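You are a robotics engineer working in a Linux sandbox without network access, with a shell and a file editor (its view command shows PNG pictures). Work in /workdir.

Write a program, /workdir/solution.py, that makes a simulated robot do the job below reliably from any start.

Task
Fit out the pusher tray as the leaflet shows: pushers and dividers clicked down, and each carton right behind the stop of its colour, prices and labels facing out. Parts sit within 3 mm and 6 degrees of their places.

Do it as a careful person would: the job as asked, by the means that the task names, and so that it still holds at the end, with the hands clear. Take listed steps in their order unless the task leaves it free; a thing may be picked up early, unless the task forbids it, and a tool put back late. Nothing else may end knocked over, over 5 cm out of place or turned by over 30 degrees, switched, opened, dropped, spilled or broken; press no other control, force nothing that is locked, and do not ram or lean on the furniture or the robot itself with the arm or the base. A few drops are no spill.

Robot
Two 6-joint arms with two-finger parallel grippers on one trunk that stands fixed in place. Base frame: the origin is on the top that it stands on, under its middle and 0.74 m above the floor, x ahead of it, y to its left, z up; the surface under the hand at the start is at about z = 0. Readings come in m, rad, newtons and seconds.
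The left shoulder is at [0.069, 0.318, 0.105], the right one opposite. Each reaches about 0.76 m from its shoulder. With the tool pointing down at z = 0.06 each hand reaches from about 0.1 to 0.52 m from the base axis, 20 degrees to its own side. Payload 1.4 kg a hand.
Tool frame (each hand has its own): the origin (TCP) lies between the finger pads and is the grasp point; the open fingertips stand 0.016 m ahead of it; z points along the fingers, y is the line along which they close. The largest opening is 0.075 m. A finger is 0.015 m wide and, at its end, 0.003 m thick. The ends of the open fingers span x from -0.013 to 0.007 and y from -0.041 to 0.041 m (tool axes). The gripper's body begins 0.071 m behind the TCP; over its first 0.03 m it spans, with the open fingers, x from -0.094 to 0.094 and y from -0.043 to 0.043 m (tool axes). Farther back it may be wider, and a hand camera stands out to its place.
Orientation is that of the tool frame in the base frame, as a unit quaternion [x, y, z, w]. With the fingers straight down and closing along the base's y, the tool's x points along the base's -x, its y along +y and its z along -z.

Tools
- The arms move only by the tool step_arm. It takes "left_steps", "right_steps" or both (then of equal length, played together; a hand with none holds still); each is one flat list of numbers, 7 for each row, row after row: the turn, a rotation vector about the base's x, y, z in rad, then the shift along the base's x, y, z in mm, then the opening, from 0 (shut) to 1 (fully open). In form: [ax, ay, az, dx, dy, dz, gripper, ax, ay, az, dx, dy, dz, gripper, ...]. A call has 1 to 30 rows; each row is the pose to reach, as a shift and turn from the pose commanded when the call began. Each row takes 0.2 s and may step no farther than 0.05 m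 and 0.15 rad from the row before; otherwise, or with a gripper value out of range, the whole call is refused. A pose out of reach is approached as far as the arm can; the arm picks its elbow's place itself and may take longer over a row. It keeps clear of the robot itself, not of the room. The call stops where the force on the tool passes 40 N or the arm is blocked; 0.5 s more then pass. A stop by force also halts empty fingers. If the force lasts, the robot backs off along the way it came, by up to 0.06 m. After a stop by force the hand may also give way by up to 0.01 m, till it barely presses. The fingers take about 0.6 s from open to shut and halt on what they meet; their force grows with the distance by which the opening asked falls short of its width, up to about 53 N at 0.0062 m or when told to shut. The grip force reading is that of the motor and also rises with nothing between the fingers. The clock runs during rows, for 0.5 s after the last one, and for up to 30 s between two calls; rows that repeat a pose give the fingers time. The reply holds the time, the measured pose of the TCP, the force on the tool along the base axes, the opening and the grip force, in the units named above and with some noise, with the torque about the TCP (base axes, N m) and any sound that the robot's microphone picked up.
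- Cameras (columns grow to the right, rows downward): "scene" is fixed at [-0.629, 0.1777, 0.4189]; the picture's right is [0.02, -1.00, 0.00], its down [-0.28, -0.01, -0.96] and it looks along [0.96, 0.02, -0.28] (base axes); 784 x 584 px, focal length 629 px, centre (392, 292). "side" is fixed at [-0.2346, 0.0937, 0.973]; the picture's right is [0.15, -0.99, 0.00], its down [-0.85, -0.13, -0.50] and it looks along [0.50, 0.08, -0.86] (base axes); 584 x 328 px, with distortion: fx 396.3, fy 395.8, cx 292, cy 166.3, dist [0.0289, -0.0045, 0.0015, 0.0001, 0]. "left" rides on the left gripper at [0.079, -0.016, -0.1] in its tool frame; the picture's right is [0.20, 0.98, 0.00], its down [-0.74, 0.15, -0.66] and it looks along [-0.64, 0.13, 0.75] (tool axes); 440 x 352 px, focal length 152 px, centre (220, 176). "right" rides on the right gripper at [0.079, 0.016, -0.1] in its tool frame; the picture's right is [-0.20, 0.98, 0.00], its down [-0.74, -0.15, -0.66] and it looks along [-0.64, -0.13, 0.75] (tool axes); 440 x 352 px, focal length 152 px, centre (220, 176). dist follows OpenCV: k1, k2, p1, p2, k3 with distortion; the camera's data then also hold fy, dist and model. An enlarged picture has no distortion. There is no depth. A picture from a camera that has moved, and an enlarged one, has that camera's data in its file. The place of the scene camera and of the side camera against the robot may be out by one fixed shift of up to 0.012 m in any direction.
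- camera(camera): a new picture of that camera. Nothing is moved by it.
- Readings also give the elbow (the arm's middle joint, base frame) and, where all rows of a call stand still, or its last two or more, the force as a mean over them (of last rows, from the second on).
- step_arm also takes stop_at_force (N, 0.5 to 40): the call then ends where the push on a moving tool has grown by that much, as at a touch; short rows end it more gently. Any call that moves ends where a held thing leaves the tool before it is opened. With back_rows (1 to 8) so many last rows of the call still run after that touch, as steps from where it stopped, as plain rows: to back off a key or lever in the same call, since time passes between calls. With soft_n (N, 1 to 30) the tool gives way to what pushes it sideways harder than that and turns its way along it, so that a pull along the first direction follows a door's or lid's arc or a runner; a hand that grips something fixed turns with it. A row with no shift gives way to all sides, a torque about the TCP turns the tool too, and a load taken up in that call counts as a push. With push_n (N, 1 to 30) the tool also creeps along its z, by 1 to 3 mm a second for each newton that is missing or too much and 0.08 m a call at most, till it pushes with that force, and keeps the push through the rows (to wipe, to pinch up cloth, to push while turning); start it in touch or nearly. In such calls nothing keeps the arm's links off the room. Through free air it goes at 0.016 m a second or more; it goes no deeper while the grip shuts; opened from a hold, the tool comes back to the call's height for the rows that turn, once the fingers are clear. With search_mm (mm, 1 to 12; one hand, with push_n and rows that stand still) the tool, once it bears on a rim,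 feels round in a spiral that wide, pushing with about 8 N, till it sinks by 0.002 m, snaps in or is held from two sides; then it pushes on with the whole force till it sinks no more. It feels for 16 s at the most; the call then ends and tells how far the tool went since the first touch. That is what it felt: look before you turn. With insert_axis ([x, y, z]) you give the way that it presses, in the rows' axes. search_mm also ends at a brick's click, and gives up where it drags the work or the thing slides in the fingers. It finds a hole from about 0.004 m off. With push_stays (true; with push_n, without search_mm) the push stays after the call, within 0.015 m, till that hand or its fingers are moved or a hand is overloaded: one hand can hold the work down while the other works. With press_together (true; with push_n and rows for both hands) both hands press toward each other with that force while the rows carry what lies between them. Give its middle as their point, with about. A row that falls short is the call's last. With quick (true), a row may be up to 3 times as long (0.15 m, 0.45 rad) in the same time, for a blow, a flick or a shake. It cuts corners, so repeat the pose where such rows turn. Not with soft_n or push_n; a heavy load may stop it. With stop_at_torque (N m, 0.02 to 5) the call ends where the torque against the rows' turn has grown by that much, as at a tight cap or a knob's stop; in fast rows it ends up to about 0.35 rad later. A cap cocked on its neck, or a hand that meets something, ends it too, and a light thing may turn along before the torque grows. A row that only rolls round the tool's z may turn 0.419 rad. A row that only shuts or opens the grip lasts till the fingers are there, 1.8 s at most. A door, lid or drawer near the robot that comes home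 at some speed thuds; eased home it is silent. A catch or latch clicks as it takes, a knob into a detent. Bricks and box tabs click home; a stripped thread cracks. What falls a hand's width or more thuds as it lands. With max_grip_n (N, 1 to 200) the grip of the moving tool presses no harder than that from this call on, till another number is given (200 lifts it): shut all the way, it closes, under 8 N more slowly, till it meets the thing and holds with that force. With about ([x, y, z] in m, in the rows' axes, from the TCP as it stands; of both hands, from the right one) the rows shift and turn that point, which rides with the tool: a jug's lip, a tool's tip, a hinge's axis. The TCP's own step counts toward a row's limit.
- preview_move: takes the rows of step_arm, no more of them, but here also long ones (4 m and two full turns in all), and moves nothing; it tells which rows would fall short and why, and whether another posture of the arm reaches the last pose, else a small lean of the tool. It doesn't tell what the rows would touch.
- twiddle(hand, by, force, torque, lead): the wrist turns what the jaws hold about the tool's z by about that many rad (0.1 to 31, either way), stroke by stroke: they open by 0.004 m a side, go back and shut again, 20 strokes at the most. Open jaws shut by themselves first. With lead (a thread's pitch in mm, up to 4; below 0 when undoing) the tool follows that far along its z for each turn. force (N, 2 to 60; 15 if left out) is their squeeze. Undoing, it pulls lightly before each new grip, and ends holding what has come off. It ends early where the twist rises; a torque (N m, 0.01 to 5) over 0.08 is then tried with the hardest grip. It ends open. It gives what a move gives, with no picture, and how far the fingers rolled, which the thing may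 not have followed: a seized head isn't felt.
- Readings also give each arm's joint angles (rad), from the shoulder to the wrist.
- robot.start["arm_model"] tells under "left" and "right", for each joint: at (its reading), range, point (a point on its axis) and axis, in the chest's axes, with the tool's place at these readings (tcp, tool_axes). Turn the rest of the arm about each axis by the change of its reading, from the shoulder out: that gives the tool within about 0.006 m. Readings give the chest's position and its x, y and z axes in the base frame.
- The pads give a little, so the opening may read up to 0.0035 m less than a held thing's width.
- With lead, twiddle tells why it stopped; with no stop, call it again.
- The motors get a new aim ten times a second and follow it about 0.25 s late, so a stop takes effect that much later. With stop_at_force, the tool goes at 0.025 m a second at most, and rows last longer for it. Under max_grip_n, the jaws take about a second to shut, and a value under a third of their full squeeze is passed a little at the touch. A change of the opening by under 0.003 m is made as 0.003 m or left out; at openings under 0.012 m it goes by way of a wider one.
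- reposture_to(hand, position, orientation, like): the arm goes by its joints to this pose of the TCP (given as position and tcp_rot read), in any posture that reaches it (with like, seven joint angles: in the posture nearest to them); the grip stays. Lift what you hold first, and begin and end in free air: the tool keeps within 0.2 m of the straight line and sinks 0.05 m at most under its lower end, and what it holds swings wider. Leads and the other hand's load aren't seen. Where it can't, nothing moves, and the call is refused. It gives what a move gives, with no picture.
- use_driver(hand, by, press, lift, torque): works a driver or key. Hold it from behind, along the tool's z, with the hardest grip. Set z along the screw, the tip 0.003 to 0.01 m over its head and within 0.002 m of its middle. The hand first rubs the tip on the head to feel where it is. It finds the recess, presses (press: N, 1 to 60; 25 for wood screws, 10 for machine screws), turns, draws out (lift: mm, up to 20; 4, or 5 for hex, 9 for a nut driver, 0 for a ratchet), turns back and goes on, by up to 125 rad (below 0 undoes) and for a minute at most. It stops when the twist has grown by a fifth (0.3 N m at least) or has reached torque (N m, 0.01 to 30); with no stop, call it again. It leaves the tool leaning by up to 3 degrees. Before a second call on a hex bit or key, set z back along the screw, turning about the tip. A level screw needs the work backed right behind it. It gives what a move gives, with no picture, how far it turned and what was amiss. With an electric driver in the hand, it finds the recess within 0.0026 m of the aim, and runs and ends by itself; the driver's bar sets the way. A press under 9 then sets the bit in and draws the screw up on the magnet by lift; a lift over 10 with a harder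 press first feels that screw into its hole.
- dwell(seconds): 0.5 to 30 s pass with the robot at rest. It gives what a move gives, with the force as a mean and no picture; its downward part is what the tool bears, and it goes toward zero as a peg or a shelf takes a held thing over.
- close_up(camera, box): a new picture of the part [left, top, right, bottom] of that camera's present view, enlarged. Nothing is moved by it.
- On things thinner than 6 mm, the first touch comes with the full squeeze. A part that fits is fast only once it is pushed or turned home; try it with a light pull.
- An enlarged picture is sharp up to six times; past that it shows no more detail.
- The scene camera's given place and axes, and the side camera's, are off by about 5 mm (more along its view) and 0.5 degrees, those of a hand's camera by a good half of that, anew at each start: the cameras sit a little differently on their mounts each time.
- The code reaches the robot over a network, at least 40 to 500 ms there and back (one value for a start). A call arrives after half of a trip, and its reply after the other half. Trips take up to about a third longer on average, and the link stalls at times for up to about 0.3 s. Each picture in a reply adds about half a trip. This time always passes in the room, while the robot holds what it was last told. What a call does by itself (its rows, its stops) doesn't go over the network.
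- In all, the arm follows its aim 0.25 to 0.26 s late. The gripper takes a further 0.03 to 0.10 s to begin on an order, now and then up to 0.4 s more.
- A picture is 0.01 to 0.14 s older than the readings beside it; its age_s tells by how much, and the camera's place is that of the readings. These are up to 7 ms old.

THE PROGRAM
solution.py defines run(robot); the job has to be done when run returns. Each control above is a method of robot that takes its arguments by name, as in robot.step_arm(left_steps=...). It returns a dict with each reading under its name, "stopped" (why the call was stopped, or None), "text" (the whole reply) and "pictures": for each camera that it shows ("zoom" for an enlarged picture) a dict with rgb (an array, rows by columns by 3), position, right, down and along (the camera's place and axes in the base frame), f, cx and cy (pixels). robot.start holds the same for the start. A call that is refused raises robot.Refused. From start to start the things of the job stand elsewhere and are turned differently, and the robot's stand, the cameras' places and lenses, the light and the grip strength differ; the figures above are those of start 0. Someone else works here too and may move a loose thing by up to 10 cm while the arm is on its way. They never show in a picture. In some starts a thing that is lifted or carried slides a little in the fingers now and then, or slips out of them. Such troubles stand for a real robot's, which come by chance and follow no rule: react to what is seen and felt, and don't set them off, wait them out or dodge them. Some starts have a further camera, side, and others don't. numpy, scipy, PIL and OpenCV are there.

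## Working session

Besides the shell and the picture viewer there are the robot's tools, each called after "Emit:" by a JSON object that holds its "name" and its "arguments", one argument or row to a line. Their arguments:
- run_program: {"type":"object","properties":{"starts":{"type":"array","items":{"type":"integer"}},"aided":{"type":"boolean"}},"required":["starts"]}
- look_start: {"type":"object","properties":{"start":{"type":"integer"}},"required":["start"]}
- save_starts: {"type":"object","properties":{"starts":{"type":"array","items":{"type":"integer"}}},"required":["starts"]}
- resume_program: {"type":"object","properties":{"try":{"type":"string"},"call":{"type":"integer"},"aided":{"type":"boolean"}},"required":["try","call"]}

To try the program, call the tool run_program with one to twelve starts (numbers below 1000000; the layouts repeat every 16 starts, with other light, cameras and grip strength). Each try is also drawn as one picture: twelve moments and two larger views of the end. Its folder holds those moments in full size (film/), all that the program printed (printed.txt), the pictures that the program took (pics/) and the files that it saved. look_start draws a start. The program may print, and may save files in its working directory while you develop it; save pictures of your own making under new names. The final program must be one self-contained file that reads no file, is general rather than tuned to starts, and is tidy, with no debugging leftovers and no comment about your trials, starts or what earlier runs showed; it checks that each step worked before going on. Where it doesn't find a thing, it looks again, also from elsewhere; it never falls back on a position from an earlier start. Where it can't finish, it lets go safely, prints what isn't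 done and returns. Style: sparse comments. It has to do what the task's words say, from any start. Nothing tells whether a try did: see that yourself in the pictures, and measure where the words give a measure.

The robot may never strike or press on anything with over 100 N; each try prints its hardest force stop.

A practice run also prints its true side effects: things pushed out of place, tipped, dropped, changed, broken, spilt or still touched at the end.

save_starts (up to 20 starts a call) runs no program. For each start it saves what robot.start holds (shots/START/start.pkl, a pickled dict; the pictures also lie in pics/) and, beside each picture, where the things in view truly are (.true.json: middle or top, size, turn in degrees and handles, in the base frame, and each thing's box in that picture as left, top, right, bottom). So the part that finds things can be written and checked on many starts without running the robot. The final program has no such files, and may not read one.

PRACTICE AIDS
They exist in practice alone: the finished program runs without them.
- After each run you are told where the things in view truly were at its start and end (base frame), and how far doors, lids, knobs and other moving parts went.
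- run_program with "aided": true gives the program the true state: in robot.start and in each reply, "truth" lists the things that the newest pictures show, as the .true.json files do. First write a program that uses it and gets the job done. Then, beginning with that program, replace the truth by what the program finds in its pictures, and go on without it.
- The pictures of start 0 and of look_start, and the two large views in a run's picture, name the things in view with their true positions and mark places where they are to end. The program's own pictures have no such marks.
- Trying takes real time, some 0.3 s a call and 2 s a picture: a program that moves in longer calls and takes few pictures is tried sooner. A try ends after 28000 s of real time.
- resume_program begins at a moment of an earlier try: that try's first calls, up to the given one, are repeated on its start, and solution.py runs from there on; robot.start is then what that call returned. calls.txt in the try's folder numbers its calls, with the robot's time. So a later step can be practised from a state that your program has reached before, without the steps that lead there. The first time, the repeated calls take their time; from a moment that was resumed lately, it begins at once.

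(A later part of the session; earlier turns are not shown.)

```bash
cd /workdir; cat src/30_fit.py src/35_adjust.py src/40_space.py
```

```text
# ---------------------------------------------------------------- fitting shapes to pictures

class Picture:
    """One picture, balanced so that the table has its usual colour."""

    def __init__(self, data, table):
        self.f, self.centre, self.table = data['f'], np.array([data['cx'], data['cy']]), table
        self.raw, self.size = data['rgb'], np.array(data['rgb'].shape[1::-1])

    @property
    @lru_cache(maxsize=40)
    def rgb(self):
        return cv2.GaussianBlur(self.raw * np.float32(TABLE / self.table), (0, 0), 0.7)

    @cached_property
    def stuff(self):
        stuff = classify(cv2.GaussianBlur(self.rgb, (0, 0), 0.7))
        table = np.uint8(stuff == STUFF['table'])
        return stuff * (table == cv2.erode(table, np.ones((5, 5))))

    def pixel(self, X):
        return self.centre + self.f * X[..., :2] / np.maximum(X[..., 2:], 0.005)

    def ray(self, uv):
        return unit(np.concatenate([(uv - self.centre) / self.f, np.ones(uv.shape[:-1] + (1,))], -1))

    def shows(self, X, border=3):
        uv = self.pixel(X)
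        return (X[..., 2] > 0.02) & (uv > border).all(-1) & (uv < self.size - border).all(-1)

    def sample(self, uv):
        q = (np.atleast_3d(uv) if uv.ndim == 3 else uv[:, None]).astype(np.float32) - 0.5
        out = cv2.remap(self.rgb, q[..., 0], q[..., 1], cv2.INTER_LINEAR, borderMode=cv2.BORDER_REPLICATE)
        return out if uv.ndim == 3 else out[:, 0]


STUFF = {name: k for k, name in enumerate(('other', 'table', 'grey', 'dark', 'wood', 'red', 'green', 'blue'))}


def classify(rgb):
    r, g, b = np.moveaxis(np.log(rgb + 4), -1, 0)
    light, warm, red = g - np.log(TABLE[1]), g - b, r - g
    tan = warm + 1.5 * red + 0.08 * light
    tests = {'blue': r - b < -0.15, 'green': red < -0.15, 'red': red > 0.55, 'wood': (red > 0.2) & (tan > 0.68),
             'dark': (light < -0.65) & (tan < 0.4), 'grey': tan < 0.375, 'table': (tan > 0.405) & (tan < 0.68)}
    return np.select(list(tests.values()), [STUFF[name] for name in tests]).astype(np.uint8)


def table_colour(rgb):
    c = cv2.blur(rgb, (5, 5))[::3, ::3].reshape(-1, 3) + 1.0
    warm, red = np.log(c[:, 1] / c[:, 2]), np.log(c[:, 0] / c[:, 1])
    likely = (warm > 0.12) & (warm < 0.7) & (red > -0.08) & (red < 0.33) & (c[:, 1] > 70) & (c[:, 0] < 250)
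    if likely.sum() < 50:
        return np.array(TABLE, float)
    c, warm = c[likely], warm[likely]
    keep = (c[:, 1] >= np.percentile(c[:, 1], 45))
    keep &= warm >= np.percentile(warm[keep], 40)
    return np.median(c[keep], axis=0)


def cast(scene, eye, rays):
    """Distance to the first thing along each ray, and the colour to be expected there."""
    depth = np.where(rays[:, 2] < -1e-3, -eye[2] / np.minimum(rays[:, 2], -1e-3), 9.0)
    rgb = np.tile(np.array(TABLE, float), (len(rays), 1))
    for T, shape in scene:
        to = place(T, shape.middle) - eye
        along = rays @ to
        idx = np.flatnonzero((to @ to - along ** 2 < shape.radius ** 2) & (along > -shape.radius))
        if not len(idx):
            continue
        normals = shape.planes[..., :3].transpose(1, 2, 0)
        height = (place(inv(T), eye) @ normals + shape.planes[..., 3].T).astype(np.float32)[:, None]
        slope = (rays[idx] @ T[:3, :3]).astype(np.float32) @ normals
        t = -height / np.where(slope == 0, np.float32(1e-9), slope)
        entry = np.where(slope < 0, t, -9)
        near, far = entry.max(0), np.where(slope < 0, 9, t).min(0)
        near[(near > far) | (near < 0)] = 99
        k, i = near.argmin(1), np.arange(len(idx))
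        hit = near[i, k] < depth[idx]
        k, i = k[hit], i[hit]
        upness = shape.planes[k, entry[:, i, k].argmax(0), :3] @ T[2, :3]
        depth[idx[i]] = near[i, k]
        rgb[idx[i]] = shape.rgb[k] * (0.65 + 0.35 * upness[:, None].clip(-0.3, 1))
    return depth, rgb


def outline(shape, eye, step):
    """Points on the edges that face the eye, about step rad apart, and the edges' directions."""
    e = shape.edges
    n = np.round(np.linalg.norm(unit(e[:, :3] - eye) - unit(e[:, 3:6] - eye), axis=1) / step).clip(1, 80).astype(int)
    k = np.repeat(np.arange(len(e)), n)
    t = (np.arange(len(k)) - np.repeat(np.cumsum(n) - n, n) + 0.5) / n[k]
    return (k, t) + edge_points(e[k], t, eye)


def edge_points(e, t, eye):
    P = e[:, :3] + t[:, None] * (e[:, 3:6] - e[:, :3])
    view = unit(eye - P)
    a, b = (view * e[:, 6:9]).sum(1), (view * e[:, 9:12]).sum(1)
    crease = (a > 0) & (b > 0)
    wa, wb = np.where(crease, 1, np.abs(b)), np.where(crease, 1, np.abs(a))
    P = P + e[:, 12:] * unit(wa[:, None] * e[:, 6:9] + wb[:, None] * e[:, 9:12])
    return P, unit(e[:, 3:6] - e[:, :3]), (a > 0) | (b > 0), crease


class Edges:
    """The visible edge points of a shape in one picture, and where the picture has them."""

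    def __init__(self, pic, C, T, shape, others, step=7):
        self.pic, self.C = pic, C
        M = inv(C) @ T
        k, t, P, D, facing, crease = outline(shape, inv(M)[:3, 3], step / pic.f)
        keep = facing & pic.shows(place(M, P))
        k, t, P, D, crease = k[keep], t[keep], P[keep], D[keep], crease[keep]
        X, D = place(M, P), D @ M[:3, :3].T
        uv = pic.pixel(X)
        normal = unit(pic.pixel(X + 1e-4 * D) - uv)[:, ::-1] * (1, -1)
        scale = np.abs(((pic.pixel(X + 1e-4 * unit(np.cross(X, D))) - uv) * normal).sum(1)) / 1e-4
        aside = normal * np.maximum(1.2, 1.0 * MM * scale)[:, None]
        rays = pic.ray(np.vstack([uv - aside, uv + aside, uv])) @ C[:3, :3].T
        depth, rgb = cast([(T, shape)] + others, C[:3, 3], rays)
        depth, rgb = depth.reshape(3, -1), np.log(rgb + 10).reshape(3, -1, 3)
        contrast = rgb[1] - rgb[0]
        far = np.linalg.norm(X, axis=1)
        keep = (depth[2] > far - 3 * MM) & (depth.min(0) > far - 20 * MM) & (np.linalg.norm(contrast, axis=1) > 0.1)
        self.k, self.t, self.P, self.normal, self.scale = k[keep], t[keep], P[keep], normal[keep], scale[keep]
        self.contrast, self.trust = contrast[keep], np.where(crease[keep], 0.4, 1.0)

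    def search(self, T, reach):
        """Looks across each edge for the step in colour that it should make."""
        uv = self.pic.pixel(place(inv(self.C) @ T, self.P))
        width = np.maximum(1.0, reach * self.scale)
        half = int(min(2.5 * width.max(), 60)) + 3
        s = np.arange(-half, half + 1.0)
        line = uv[:, None] + s[:, None] * self.normal[:, None]
        along = (self.normal[:, ::-1] * (1, -1))[:, None]
        colour = sum(self.pic.sample(line + o * along) for o in (-2, 0, 2)) / 3 + 10
        change = colour[:, 2:] - colour[:, :-2]
        level = cv2.blur(colour, (7, 1))[:, 1:-1]
        light = self.contrast.mean(1)[:, None]
        step = np.where(np.abs(light) > 0.3, change.mean(2) * np.sign(light), np.abs(change.mean(2)))
        hue = self.contrast - light
        hue = unit(hue) * (np.linalg.norm(hue, axis=1) > 0.08)[:, None]
        step = step + 1.5 * level.mean(2) * ((np.log(colour[:, 2:] / colour[:, :-2])) * hue[:, None]).sum(2)
        strength, s = step / level.mean(2), s[1:-1]
        peak = np.zeros(step.shape, bool)
        peak[:, 1:-1] = (step[:, 1:-1] >= step[:, :-2]) & (step[:, 1:-1] > step[:, 2:])
        merit = peak * strength.clip(0, 0.35) * np.exp(-0.5 * (s / width[:, None]) ** 2)
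        i, j = np.arange(len(uv)), merit.argmax(1).clip(1, len(s) - 2)
        a, b, c = step[i, j - 1], step[i, j], step[i, j + 1]
        self.miss = s[j] + (0.5 * (a - c) / np.minimum(a - 2 * b + c, -1e-9)).clip(-0.5, 0.5)
        self.found = uv + self.miss[:, None] * self.normal
        self.clear = ((strength[i, j] - 0.04) / 0.12).clip(0, 1) * peak[i, j]

    def equations(self, T, reach):
        M = inv(self.C) @ T
        X, n = place(M, self.P), self.normal
        r = ((self.found - self.pic.pixel(X)) * n).sum(1)
        G = np.c_[n, -(n * X[:, :2]).sum(1) / X[:, 2]] * (self.pic.f / X[:, 2:]) @ M[:3, :3]
        J = np.c_[G, np.cross(self.P, G)]
        sd = np.maximum(np.hypot(0.4, 0.15 * MM * self.scale), 0.4 * reach * self.scale)
        w = self.trust * self.clear / sd ** 2 / (1 + (r / sd) ** 2)
        return (J * w[:, None]).T @ J, J.T @ (w * r)

    def agreement(self):
        tolerance = np.hypot(0.8, 0.35 * MM * self.scale)
        return (self.trust * self.clear * np.exp(-0.5 * (self.miss / tolerance) ** 2)).sum(), self.trust.sum()


class Fit:
    """A shape's pose fitted to views [(picture, camera pose, other things in the way)]."""

    def __init__(self, views, shape, T, prior, reaches, step=7):
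        mean, info = prior
        self.info, self.edges = np.zeros((6, 6)), []
        built = None
        for reach in np.array(reaches) * MM:
            if built is None or np.abs(place(T, shape.corners) - place(built, shape.corners)).max() > 1.5 * MM:
                built = T
                self.edges = [e for e in (Edges(pic, C, T, shape, others, step) for pic, C, others in views) if len(e.P)]
            if not self.edges:
                break
            for e in self.edges:
                e.search(T, reach)
            for _ in range(2):
                self.info, g = map(sum, zip(*(e.equations(T, reach) for e in self.edges)))
                T = T @ nudge(np.linalg.solve(0.2 * self.info + info, 0.2 * g + info @ offset(T, mean)))
        for e in self.edges:
            e.search(T, 0.7 * MM)
        self.T = T
        self.hits, self.seen = np.sum([(0, 0)] + [e.agreement() for e in self.edges], axis=0)
        self.score = self.hits / (self.seen + 5)


def belief(T, across, up, tilt, spin):
    """A prior about T with spreads in the base's axes: sideways, upward, tilting and turning."""
    R = np.kron(np.eye(2), T[:3, :3])
    return T, R.T @ np.diag(1 / np.array([across, across, up, tilt, tilt, spin]) ** 2) @ R


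# ---------------------------------------------------------------- calibrating the arms from what they see

TRIM_SPREAD = np.r_[[0.7 * DEG] * 3, [2.5 * DEG] * 3, [1 * DEG] * 4, [2 * MM] * 3, [0.3 * DEG] * 3, [15 * MM] * 3]
CAMERA_NOISE = np.diag(np.r_[[0.8 * MM] * 3, [0.17 * DEG] * 3] ** 2)
SHAPE_NOISE = np.diag(np.r_[[0.4 * MM] * 3, [0.2 * DEG] * 3] ** 2)


def twist(D):
    return np.concatenate([D[..., :3, 3], (D[..., [2, 0, 1], [1, 2, 0]] - D[..., [1, 2, 0], [2, 0, 1]]) / 2], -1)


def adjoint(T):
    A = np.kron(np.eye(2), T[:3, :3])
    A[:3, 3:] = np.cross(T[:3, 3], T[:3, :3].T).T
    return A


def effect(pose_of, trim):
    """How each entry of the trim moves a pose, in that pose's axes."""
    back = inv(pose_of(trim))
    return np.array([twist(back @ pose_of(trim + d)) for d in 1e-5 * np.eye(len(trim))]).T / 1e-5


def trim_prior(arm):
    """The readings' angles may be far off, but their position is nearly right in front of the arm."""
    J = effect(lambda trim: arm.chain(np.array([0, 0.2, 1.6, 1.3, PI / 2, 0]), trim)[3], 0 * arm.trim)[:3]
    return np.diag(TRIM_SPREAD ** -2) + J.T @ J / (5 * MM) ** 2


class Spot:
    """Where a thing rests, until it is next moved."""

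    def __init__(self, T):
        self.T = T


class Sighting:
    """A resting thing's pose as fitted to one shot."""

    def __init__(self, shot, spot, fit):
        self.arm, self.q, self.effect, self.spot = shot.arm, shot.q, shot.effect, spot
        self.M = inv(shot.C) @ fit.T
        self.A = adjoint(inv(self.M))
        self.weight = np.linalg.inv(np.linalg.inv(0.2 * fit.info + np.eye(6)) + SHAPE_NOISE
                                    + self.A @ CAMERA_NOISE @ self.A.T)


def adjust(arms, sightings, rounds=2):
    """Solves for the arms' trims and the places of the things together."""
    spots = list(dict.fromkeys(s.spot for s in sightings))
    sizes = [len(arm.trim) for arm in arms] + [3] * len(spots)
    column = dict(zip(arms + spots, np.split(np.arange(sum(sizes)), np.cumsum(sizes)[:-1])))
    prior = block_diag(*map(trim_prior, arms), np.eye(3 * len(spots)))
    for _ in range(rounds):
        H, g = prior.copy(), prior @ np.concatenate([arm.trim for arm in arms] + [np.zeros(3 * len(spots))])
        for s in sightings:
            T = s.spot.T
            r = twist(inv(T) @ s.arm.camera(s.q) @ s.M)
            J = np.c_[s.A @ s.effect, -block_diag(T[:2, :3].T, T[2:3, :3].T)]
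            W = s.weight / (1 + r @ s.weight @ r / 12)
            i = np.r_[column[s.arm], column[s.spot]]
            H[np.ix_(i, i)] += J.T @ W @ J
            g[i] += J.T @ W @ r
        d = -np.linalg.solve(H, g)
        for arm in arms:
            arm.trim = arm.trim + d[column[arm]]
        for spot in spots:
            x, y, a = d[column[spot]]
            spot.T = frame(spot.T[:3, 3] + (x, y, 0), rotm((0, 0, a)) @ spot.T[:3, :3])


# ---------------------------------------------------------------- keeping clear

AMPLE = 0.03


def room(movers, obstacles, stride=1):
    """The least room between moving shapes [(poses, shape)] and fixed ones [(pose, shape)], for each pose."""
    least = np.full(len(movers[0][0]), AMPLE)
    if not obstacles:
        return least
    middles = np.array([place(T, shape.middle) for T, shape in obstacles])
    radii = np.array([shape.radius for _, shape in obstacles])
    for poses, shape in movers:
        P = carried(poses, shape.middle[None])[:, 0]
        near = cdist(middles, P) < radii[:, None] + shape.radius + AMPLE
        for k in np.flatnonzero(near.any(1)):
            back, other = inv(obstacles[k][0]), obstacles[k][1]
            i = np.flatnonzero(near[k])
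            i = i[other.distance(place(back, P[i])) < shape.radius + least[i]]
            if len(i):
                M = (back @ poses[i])[:, :3].swapaxes(0, 1).astype(np.float32)
                X = M[..., :3] @ shape.points[::stride].T + M[..., 3:]
                d = (np.abs(X - other.middle[:, None, None]) - other.half[:, None, None]).max(0)
                close = d < least[i, None]
                d[close] = other.distance(X[:, close].T)
                least[i] = np.minimum(least[i], d.min(1))
    return least


def lowest(movers):
    return np.min([carried(poses, shape.corners)[..., 2].min(-1) for poses, shape in movers], axis=0)


class Space:
    """What one arm has to keep clear of; its load is (pose in the tool's frame, shape)."""

    def __init__(self, arm, obstacles, load=None, floor=0.0):
        self.arm, self.obstacles, self.load, self.floor = arm, obstacles, load, floor

    def hand(self, body):
        return body[:4] + ([(body[2][0] @ self.load[0], self.load[1])] if self.load else [])

    def height(self, Q):
        return lowest(self.hand(self.arm.body(Q, self.arm.gap)))

    def clearance(self, Q, gap, grazing=False):
        """The room in each posture; grazing lets the fingers and the load touch the table."""
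        body = self.arm.body(Q, gap)
        hand, links = self.hand(body), body[4:]
        back = inv(links[0][0])
        return np.min([room(hand, self.obstacles + [(frame(self.arm.foot), ARM_FOOT)]),
                       lowest(hand[2:4] if grazing else hand) - self.floor,
                       room(links, self.obstacles) - 5 * MM,
                       room([(back @ T, shape) for T, shape in hand], [(np.eye(4), LINKS[0])])], axis=0)

    def route(self, start, goal, gap):
        """Waypoints from start to goal that keep clear, or None."""
        nodes = np.array([start, goal])
        ends = self.clearance(nodes, gap)
        rng = np.random.default_rng(1)
        weights, passes = np.array([1.5, 1, 1, 0.8, 0.7, 0.4]), {}

        def passable(i, j, margin):
            Q = np.linspace(nodes[i], nodes[j], int(np.abs((nodes[i] - nodes[j]) * weights).sum() / 0.06) + 4)
            ease = [r - 2 * MM + 0.03 * np.abs(Q - q).sum(1) for r, q in zip(ends, (start, goal))]
            need = np.minimum(margin, np.minimum(*ease))
            return all((self.clearance(Q[k::4], gap) >= need[k::4]).all() for k in (2, 0, 1, 3))

        for margin, count in ((0.022, 0), (0.022, 40), (0.018, 80), (0.012, 120)):
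            t = rng.uniform(-0.4, 1.4, (4 * count, 1)).clip(0, 1)
            Q = start + t * (goal - start) + rng.normal(size=(len(t), 6)) * rng.uniform(0.03, 0.5, t.shape)
            Q[:, 1] -= rng.uniform(0, 0.6, len(Q))
            Q = Q[slack(Q) > 0.05][:count]
            if len(Q):
                nodes = np.vstack([nodes, Q[self.clearance(Q, gap) > margin]])
            cost = cdist(nodes * weights, nodes * weights) + 0.2
            for _ in range(60):
                path = shortest(cost, 0, 1)
                if not path:
                    break
                for i, j in zip(path, path[1:]):
                    if (i, j, margin) not in passes:
                        passes[i, j, margin] = passes[j, i, margin] = passable(i, j, margin)
                    if not passes[i, j, margin]:
                        cost[i, j] = cost[j, i] = 0
                        break
                else:
                    return list(nodes[path[1:]])
        return None


def shortest(cost, start, goal):
    before = dijkstra(cost, indices=start, return_predecessors=True)[1]
    path = [goal]
    while before[path[0]] >= 0:
        path.insert(0, before[path[0]])
    return path if path[0] == start else None
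```

```bash
cd /workdir; cat src/42_kinds.py src/45_shot.py src/47_find.py src/50_world.py
```

```text
# ---------------------------------------------------------------- kinds of things

def rests_of(shape):
    """The poses in which a shape stays on a level top."""
    weights = [ConvexHull(s.corners).volume for s in shape.solids]
    centre = np.average([s.corners.mean(0) for s in shape.solids], axis=0, weights=weights)
    rests = []
    for *n, d in ConvexHull(shape.corners).equations:
        T = frame((0, 0, -d), Rotation.align_vectors([-UP], [n])[0].as_matrix())
        P, c = place(T, shape.corners), place(T, centre)
        margin = -(ConvexHull(P[P[:, 2] < 0.1 * MM, :2]).equations @ (*c[:2], 1)).max()
        if margin > 0.12 * c[2] and not any(R[2, :3] @ T[2, :3] > 0.995 for R in rests):
            rests.append(T)
    return sorted(rests, key=lambda T: -T[2, 2])


class Grasp:
    """The tool's pose on a thing, the width between the pads, their squeeze and how unwelcome the grasp is."""

    def __init__(self, G, width, squeeze, cost):
        self.G, self.width, self.squeeze, self.cost, self.mates = G, width, squeeze, cost, {}
        self.opening, self.parting = min(OPEN, width + 0.024), min(OPEN, width + 0.011)


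def pinch(point, axis, width, bite=8, squeeze=200, cost=0.0):
    """Grasps from all round a closing axis, with the fingertips so far beyond the point (mm)."""
    k = 'xyz'.index(axis)
    y, z = np.eye(3)[k], np.eye(3)[k - 1]
    G = frame(np.array(point) * MM, np.c_[np.cross(y, z), y, z])
    return [Grasp(G @ turn(y=a * DEG) @ turn(z=roll) @ shift(z=(bite - 16) * MM), width * MM, squeeze, cost)
            for a in range(0, 360, 15) for roll in (0, PI)]


class Kind:
    """A sort of thing. Its flips leave its shape as it is; its marks tell them apart."""

    def __init__(self, name, shape, stuff, axes='', rests=None, marks=None, pinches=()):
        self.name, self.shape, self.marks, self.pinches = name, shape, marks, pinches
        self.stuff = [STUFF[s] for s in stuff]
        self.flips = [np.eye(4)] + [frame(shape.middle) @ turn(**{a: PI}) @ frame(-shape.middle) for a in axes]
        self.rests = rests or rests_of(shape)

    def distance(self, A, B):
        P = self.shape.corners
        return min(np.linalg.norm(place(A @ F, P) - place(B, P), axis=1).max() for F in self.flips)

    def settled(self, T):
        """The nearest pose of rest."""
        m = place(T, self.shape.middle)
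        R = min((R @ F for R in self.rests for F in self.flips),
                key=lambda R: np.linalg.norm(R[2, :3] - T[2, :3]) + 10 * abs(place(R, self.shape.middle)[2] - m[2]))
        R = turn(z=yaw_of(T @ inv(R))) @ R
        return shift(*(m - place(R, self.shape.middle))[:2]) @ R

    @cached_property
    def grasps(self):
        """The grasps in which only the pads touch the thing."""
        grasps = sum(self.pinches, [])
        G, width = np.array([g.G for g in grasps]), np.array([g.width for g in grasps])
        body = [(G, PALM)] + [(G @ shift(0.079, y, -0.1), CAMERA) for y in (-0.016, 0.016)]
        own = [(np.eye(4), self.shape)]
        fine = (room(fingers(G, width + 6 * MM), own) > 0.5 * MM) & (room(body, own) > 8 * MM)
        return list(itertools.compress(grasps, fine))

    @cached_property
    def templates(self):
        """For each pose of rest on the table, points on the thing and points just beside it."""
        rng, templates = np.random.default_rng(0), []
        for R in self.rests:
            raised = place(R, self.shape.corners)[:, 2].min() > 0.005
            if raised or any(np.allclose((R @ F)[2], S[2], atol=0.004) for S, _, _ in templates for F in self.flips):
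                continue
            R = shift(*-place(R, self.shape.middle)[:2]) @ R
            on = rng.permutation(place(R, self.shape.skin(0.007)))
            on = on[on[:, 2] < 0.1]
            off = on[rng.integers(len(on), size=2000)] + unit(rng.normal(size=(2000, 3))) * 0.018
            off = off[(self.shape.distance(place(inv(R), off)) > 0.011) & (off[:, 2] > 0) & (off[:, 2] < 0.1)]
            templates.append((R, on[:110], off[:70]))
        return templates


def marks(shape, front, back):
    """Points on both faces, their normals, and whether they are printed over; front and back take x and z in mm."""
    w, d, h = shape.corners.max(0) / MM
    x, z = np.mgrid[8 - w:w - 7.9:(w - 8) / 2, 4:h - 3:4].reshape(2, -1)
    return (np.vstack([np.c_[x, 0 * x + y, z] for y in (-d, d)]) * MM, np.repeat([(0, -1, 0), (0, 1, 0)], len(x), 0),
            np.r_[front(x, z), back(x, z)])


def stop_kind(c):
    price = marks(STOPS[c], lambda x, z: abs(z - 31) < 9, lambda x, z: z < 0)
    side = WIDTH[c] / 2 - 9
    pinches = [pinch((x, 0, z), 'y', 4, bite, cost=abs(x) / 40 + (z != 34) / 2)
               for x in (-side, 0, side) for z, bite in ((39, 6), (34, 8), (10, 8))]
    pinches += [pinch((0, 0, 22), 'x', WIDTH[c], 2, 20, 1), pinch((0, 0, 22), 'z', 44, 2, 20, 1)]
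    return Kind(c + ' stop', STOPS[c], [c], 'zxy', [shift(z=0.012)] + rests_of(STOPS[c]), price, pinches)


def carton_kind(c):
    label = marks(CARTONS[c], lambda x, z: (abs(z - 71) < 16) | (np.hypot(x, z - 33) < 0.28 * WIDTH[c]),
                  lambda x, z: abs(z - 18.5) < 13)
    pinches = [pinch((x, 0, z), 'y', 30, 8, 9, 0.1 * (x != 0)) for x, z in ((0, 77), (-9, 77), (9, 77), (0, 48), (0, 19))]
    pinches += [pinch((0, 0, z), 'x', WIDTH[c], 8, 9, (WIDTH[c] - 36) / 30) for z in (77, 48, 19)]
    return Kind(c + ' carton', CARTONS[c], [c], 'zxy', marks=label, pinches=pinches)


UPRIGHT = [np.eye(4)]
TRAY_KIND = Kind('tray', TRAY, ['dark'], rests=UPRIGHT)
LEAFLET_KIND = Kind('leaflet', LEAFLET, ['grey', 'dark'], rests=UPRIGHT)
HOLDER_KIND = Kind('stop holder', HOLDER, ['wood'], 'z', UPRIGHT)
PUSHER_KIND = Kind('pusher', PUSHER, ['grey', 'dark'], pinches=[
    pinch((0, 65, 20), 'x', 25), pinch((0, 70, 23), 'x', 25, cost=0.6), pinch((0, -45, 5), 'x', 28, 3, cost=3), pinch((0, 0, 5), 'x', 28, 3, cost=3),
    pinch((0, -45, 5), 'z', 10, 6, cost=2), pinch((0, 0, 5), 'z', 10, 6, cost=2)])
DIVIDER_KIND = Kind('divider', DIVIDER, ['grey'], 'z', pinches=[
    *(pinch((0, y, 34), 'x', 3, cost=(y / 50) ** 2) for y in (-60, -25, 0, 25, 60)),
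    *(pinch((0, y, 26), 'z', 52, 5, 25, 1 + (y / 50) ** 2) for y in (-40, 0, 40))])
STOP_KINDS = {c: stop_kind(c) for c in LANES}
CARTON_KINDS = {c: carton_kind(c) for c in LANES}


# ---------------------------------------------------------------- looking

class Shot:
    """The pictures that a hand camera took from one place."""

    def __init__(self, arm, other, data):
        self.arm, self.q = arm, backward(camera_pose(data) @ inv(arm.mount), arm.foot)
        self.postures = [(arm, self.q, arm.gap), (other, other.q, other.gap)]
        self.effect = effect(lambda trim: arm.camera(self.q, trim), arm.trim)
        arm.tables.append(table_colour(data['rgb']))
        self.wide = Picture(data, np.median(arm.tables[:30], axis=0))
        self.pictures = [self.wide]

    @property
    def C(self):
        return self.arm.camera(self.q)

    def robot(self):
        return MAST + [piece for arm, q, gap in self.postures
                       for piece in arm.body(q, gap) + [(frame(arm.foot), ARM_FOOT)]]

    def views(self, others):
        C, others = self.C, others + self.robot()
        return [(pic, C, others) for pic in self.pictures]

    def detail(self, P, scene):
        """For each point the picture that shows it best, its place there and the pixels to a metre (0 if hidden)."""
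        C = self.C
        X = place(inv(C), P)
        far = np.linalg.norm(X, axis=1)
        f = np.array([pic.f * pic.shows(X) for pic in self.pictures])
        best, fine = f.argmax(0), f.max(0) / far
        i = np.flatnonzero(fine)
        fine[i] *= cast(scene + self.robot(), C[:3, 3], unit(P[i] - C[:3, 3]))[0] > far[i] - 4 * MM
        return best, np.array([pic.pixel(X) for pic in self.pictures])[best, np.arange(len(P))], fine

    def enlarge(self, middle, size):
        corner = np.clip(middle - size / 2, 0, self.wide.size - size)
        reply = self.arm.robot.close_up(camera=self.arm.side, box=np.r_[corner, corner + size].astype(int).tolist())
        self.pictures.append(Picture(reply['pictures']['zoom'], self.wide.table))

    def enlarge_on(self, P):
        X = place(inv(self.C), P)
        uv = self.wide.pixel(X[self.wide.shows(X)])
        if len(uv):
            share = max(((np.ptp(uv, axis=0) + 30) / self.wide.size).max(), 0.25)
            if share < 0.75:
                self.enlarge((uv.min(0) + uv.max(0)) / 2, share * self.wide.size)


def lookouts(arm):
    """Postures with the camera looking down from above all that stands on the table."""
    Q = np.random.default_rng(0).uniform((-2.4, -0.9, 0.7, 0.7, 1.0, -1.9), (2.7, 0.9, 2.4, 1.45, 2.14, 1.9), (9000, 6))
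    hand = arm.hand(arm.tool(Q), OPEN)
    return Q[(lowest(hand) > 0.13) & (hand[0][0][:, 2, 2] < -0.55)]


def sharpness(C, P):
    """How well cameras at C would show the points, from 0 to 1, if nothing stood between."""
    X = carried(inv(C), P)
    far = np.linalg.norm(X, axis=-1)
    u, v = X[..., 0] / X[..., 2], X[..., 1] / X[..., 2]
    inside = (X[..., 2] > 0) & (np.abs(u) < 1.25) & (v > -1.05) & (v < -0.12)
    steep = (C[..., 2, 3:] - P[:, 2]) / far
    return inside * np.minimum(1, 0.3 / far) ** 2 * ((steep - 0.35) / 0.3).clip(0, 1)


class Evidence:
    """What the shots say fills each cell over the table, leaving out what known things explain."""

    CELL = np.array([0.005, 0.005, 0.008])

    def __init__(self, shots, known, area):
        low, high = area.min(0)[:2] - 0.14, area.max(0)[:2] + 0.14
        self.origin = np.r_[low, 0.004]
        self.size = np.r_[np.ceil((high - low) / self.CELL[:2]), 13].astype(int)
        self.P = P = np.float32(self.origin + np.indices(self.size).reshape(3, -1).T * self.CELL)
        self.inside = (cKDTree(area[:, :2]).query(P[::13, :2])[0] < 0.075).reshape(self.size[:2])
        self.votes = np.zeros((len(STUFF), len(P)), np.float32)
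        for shot in shots:
            C, scene = shot.C, known + shot.robot()
            X = place(np.float32(inv(C)), P)
            far = np.linalg.norm(X, axis=1)
            left = (far < 0.65) & (C[2, 3] - P[:, 2] > 0.33 * far)
            for pic in shot.pictures[::-1]:
                i = np.flatnonzero(left)
                i = i[pic.shows(X[i], 1)]
                left[i] = False
                grid = np.stack(np.meshgrid(*(np.arange(2, n, 4) for n in pic.size)), -1)
                depth, rgb = cast(scene, C[:3, 3], pic.ray(grid.reshape(-1, 2)) @ C[:3, :3].T)
                depth = cv2.erode(depth.reshape(grid.shape[:2]), np.ones((3, 3)))
                expected = cv2.dilate(classify(rgb).reshape(depth.shape), np.ones((3, 3)))
                u, v = pic.pixel(X[i]).astype(int).T
                stuff, cell = pic.stuff[v, u], (v // 4, u // 4)
                bare = (stuff == STUFF['table']) | (stuff == STUFF['dark']) & (stuff == expected[cell])
                new = (far[i] < depth[cell] + 0.005) & (bare | (stuff != expected[cell]))
                stuff[bare] = STUFF['table']
                self.votes[stuff[new], i[new]] += np.minimum(1, pic.f / far[i[new]] / 900)
        for T, shape in known:
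            self.explain(T, shape)

    def explain(self, T, shape):
        X = place(inv(T), self.P)
        i = np.flatnonzero(np.linalg.norm(X - shape.middle, axis=1) < shape.radius + 0.02)
        self.votes[:, i[shape.distance(X[i]) < min(0.002 + 0.04 * shape.radius, 0.015)]] = 0

    def field(self, kind):
        E = (self.votes[kind.stuff].sum(0) - 1.5 * self.votes[STUFF['table']]) / (self.votes.sum(0) + 0.3)
        return E.reshape(self.size)

    def support(self, kind, T):
        cells = np.round((place(T, kind.shape.points) - self.origin) / self.CELL).astype(int).clip(0, self.size - 1)
        return self.field(kind)[tuple(cells.T)].mean()

    def guesses(self, kind, count, yaws=np.arange(0, 360, 5) * DEG):
        """The poses in which the kind's shape matches the cells best."""
        pad = int(kind.shape.radius / self.CELL[0]) + 6
        E = np.pad(self.field(kind), ((pad, pad), (pad, pad), (0, 0)))
        strides, found = np.array(E.strides) // E.itemsize, []
        for R, on, off in kind.templates:
            level = int(on[np.linalg.norm(on[:, :2], axis=1).argmin(), 2] / self.CELL[2])
            cells = np.argwhere(cv2.dilate(E[..., level].copy(), np.ones((3, 3))) * np.pad(self.inside, pad) > 0.2)
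            for yaw in yaws if len(cells) else []:
                a, b = (np.take(E, (cells @ strides[:2])[:, None] + (np.round(
                    (place(turn(z=yaw), P) - (0, 0, 0.004)) / self.CELL).astype(int) @ strides)) for P in (on, off))
                score = a.mean(1) - np.maximum(1.1 * b, 0.15 * b).mean(1)
                for k in np.argsort(-score)[:150]:
                    if score[k] > 0:
                        found.append((score[k], *self.origin[:2] + (cells[k] - pad) * self.CELL[:2], yaw, R))
        guesses, places = [], []
        for score, x, y, yaw, R in sorted(found, key=lambda f: -f[0])[:5000]:
            T = flat(x, y, yaw) @ R
            near = [S for S, at in zip(guesses, places) if np.hypot(x - at[0], y - at[1]) < 0.07]
            if len(near) < 4 and all(kind.distance(T, S) > 0.014 + 0.05 * kind.shape.radius for S in near):
                guesses.append(T)
                places.append((x, y))
                if len(guesses) == count:
                    break
        return guesses


class Match:
    """A guess of where a thing rests, fitted to the shots that show it best."""

    def __init__(self, kind, T, shots, others, reach=8, most=4):
        shape = kind.shape
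        P = place(T, shape.points[::len(shape.points) // 50 + 1])
        worth = [np.minimum(shot.detail(P, others)[2], 1200).mean() for shot in shots]
        shots = [shots[i] for i in np.argsort(worth)[::-1][:most] if worth[i] > max(60, 0.4 * max(worth))]
        views = [[v for v in shot.views(others) if v[0].shows(place(inv(v[1]), P)).any()] for shot in shots]
        prior = belief(T, 1.5 * reach * MM, 1.2 * MM, 0.4 * DEG, 1.5 * reach * MM / shape.radius)
        T = Fit([v for some in views for v in some], shape, T, prior, np.geomspace(reach, 2, 5), 11).T
        prior = belief(T, 2.5 * MM, 2 * MM, 0.5 * DEG, 1 * DEG)
        self.fits = {shot: Fit(some, shape, T, prior, (3, 2, 1.3, 0.8)) for shot, some in zip(shots, views)}
        self.kind, self.T = kind, kind.settled(T)
        self.seen = sum(fit.seen for fit in self.fits.values())
        self.score = sum(fit.hits for fit in self.fits.values()) / (self.seen + 10)


def facing(kind, T, shots, others):
    """The flip of a pose that fits the print on the thing best, and by how much."""
    P, normals, printed = kind.marks
    merit = np.array([0.0 if F[2, 2] > 0 else -2.0 for F in kind.flips])
    for shot in shots:
        if np.linalg.norm(shot.C[:3, 3] - T[:3, 3]) < 0.45 and shot.wide.shows(place(inv(shot.C), T[:3, 3])):
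            for k, F in enumerate(kind.flips):
                X = place(T @ F, P)
                slant = (unit(shot.C[:3, 3] - X) * (normals @ (T @ F)[:3, :3].T)).sum(1)
                best, uv, fine = shot.detail(X, others)
                weight = (fine * slant / 300 - 0.4).clip(0, 1)
                i = np.flatnonzero(weight)
                stuff = np.array([pic.stuff for pic in shot.pictures])[(best[i], *uv[i].astype(int).T[::-1])]
                merit[k] -= 0.2 * weight[i] @ ((stuff != kind.stuff[0]) != printed[i])
    order = np.argsort(-merit)
    return kind.flips[order[0]], merit[order[0]] - merit[order[1]]


# ---------------------------------------------------------------- the table and what stands on it

CRUISE = 0.13
CANOPY = Shape([box(-170, 170, -150, 140, 0, 350)])


class Thing:
    """A thing of the job: not found, resting at a spot, held by an arm or fitted into the tray."""

    def __init__(self, kind):
        self.kind, self.shape, self.name = kind, kind.shape, kind.name
        self.spot = self.arm = self.grasp = self.grip = self.seat = self.last = None
        self.banned, self.match = [], 0.0

    @property
    def T(self):
        if self.arm:
            return self.arm.tool() @ self.grip
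        if self.seat:
            return self.spot.T @ self.seat.at
        return self.spot and self.spot.T

    def take(self, arm, grasp, grip):
        self.leave(None)
        self.arm, self.grasp, self.grip, arm.load = arm, grasp, grip, self

    def leave(self, spot, seat=None):
        if self.T is not None:
            self.last = self.T
        if self.arm:
            self.arm.load = None
        self.arm, self.spot, self.seat = None, spot, seat


class World:
    """What is known of the things, and how the arms get about among them."""

    def __init__(self, robot):
        self.robot = robot
        self.arms = [Arm(robot, side) for side in ('left', 'right')]
        kinds = [TRAY_KIND, LEAFLET_KIND, HOLDER_KIND, *CARTON_KINDS.values(), *STOP_KINDS.values()]
        self.things = [Thing(kind) for kind in kinds + 3 * [PUSHER_KIND] + 4 * [DIVIDER_KIND]]
        self.tray, self.leaflet, self.holder = self.things[:3]
        self.bounds, self.floor, self.table = [], 0.1, None

    def other(self, arm):
        return self.arms[arm is self.arms[0]]

    def scene(self, *but):
        return [(t.T, t.shape) for t in self.things if t.T is not None and t not in but]

    def fixtures(self, but=None):
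        return self.bounds + MAST + [(frame(arm.foot), ARM_FOOT) for arm in self.arms if arm is not but]

    def space(self, arm, but=None, parked=False):
        """What the arm has to keep clear of, with the other arm as it stands or parked."""
        other, load = self.other(arm), arm.load is not but and arm.load
        body = other.body(self.rest_posture(other), OPEN) if parked else other.body(other.q, other.gap)
        return Space(arm, self.scene(but, arm.load, self.leaflet) + self.fixtures(arm) + body,
                     load and (load.grip, load.shape), self.floor)

    def free_spots(self, thing, count):
        """Upright poses, well clear of all else, on the part of the table that is known to be there."""
        low, high = self.table.min_bound, self.table.max_bound
        X = np.array([flat(*p) for p in np.random.default_rng(0).uniform((*low, 0), (*high, 2 * PI), (20 * count, 3))])
        corners = carried(X, thing.shape.corners)[..., :2]
        X = X[(corners @ self.table.equations[:, :2].T + self.table.equations[:, 2]).max((1, 2)) < 0]
        return X[room([(X, thing.shape)], self.scene(thing) + self.fixtures()) >= AMPLE][:count]

    def rest_posture(self, arm):
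        side = np.sign(arm.foot[1])
        Q = np.array([(side * a, -0.62 - back, 1.95 + back, 1.42, PI / 2, 0)
                      for back in (0, 0.25, 0.45) for a in (1.0, 0.5, 1.6, 2.2, 0)] + [(side * 2.5, 0, 1.5, 1.35, PI / 2, 0)])
        body = arm.body(Q, OPEN)
        over_tray = room(body, [(self.tray.T, CANOPY)] if self.tray.spot else [])
        return Q[(np.minimum(room(body, self.bounds + MAST), 0.025) + 0.1 * over_tray).argmax()]

    def travel(self, arm, q, opening=None):
        space, gap = self.space(arm), max(arm.gap, opening or 0)
        for floor in (min(CRUISE, *space.height(np.array([arm.aim, q]))) - 0.024, 0):
            space.floor = max(floor, self.floor)
            waypoints = space.route(arm.aim, q, gap)
            if waypoints:
                return arm.move(waypoints + [q], opening=opening)
        raise NoWay(f'no free way for the {arm.side} arm')

    def ladder(self, arm, T, gap):
        """Postures straight up from a tool pose, to above all that stands on the table if the arm gets there."""
        poses = shifted(T, np.arange(0, 0.17, 0.016)[:, None] * UP)
        Q, space = arm.leaning(poses, poses[:, :3, 3]), self.space(arm)
        clear = space.clearance(Q, gap, True)
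        fine = (slack(Q) > 0.02) & (clear > np.minimum(0.012, np.maximum.accumulate(clear) - 3 * MM))
        fine[1:] &= space.height(Q[:-1]) < CRUISE
        fine[0] = True
        return list(Q[np.logical_and.accumulate(fine)])

    def descend(self, arm, T, opening=None):
        self.park(self.other(arm))
        rungs = self.ladder(arm, T, opening or arm.gap)
        self.travel(arm, rungs[-1], opening)
        if len(rungs) > 1:
            arm.move(rungs[-2::-1] + rungs[:1])

    def ascend(self, arm):
        rungs = self.ladder(arm, arm.tool(arm.aim), arm.gap)
        if len(rungs) > 1:
            arm.move(rungs[1:])

    def park(self, arm):
        q = self.rest_posture(arm)
        if np.abs(arm.aim - q).max() > 0.1:
            self.ascend(arm)
            self.travel(arm, q)
```

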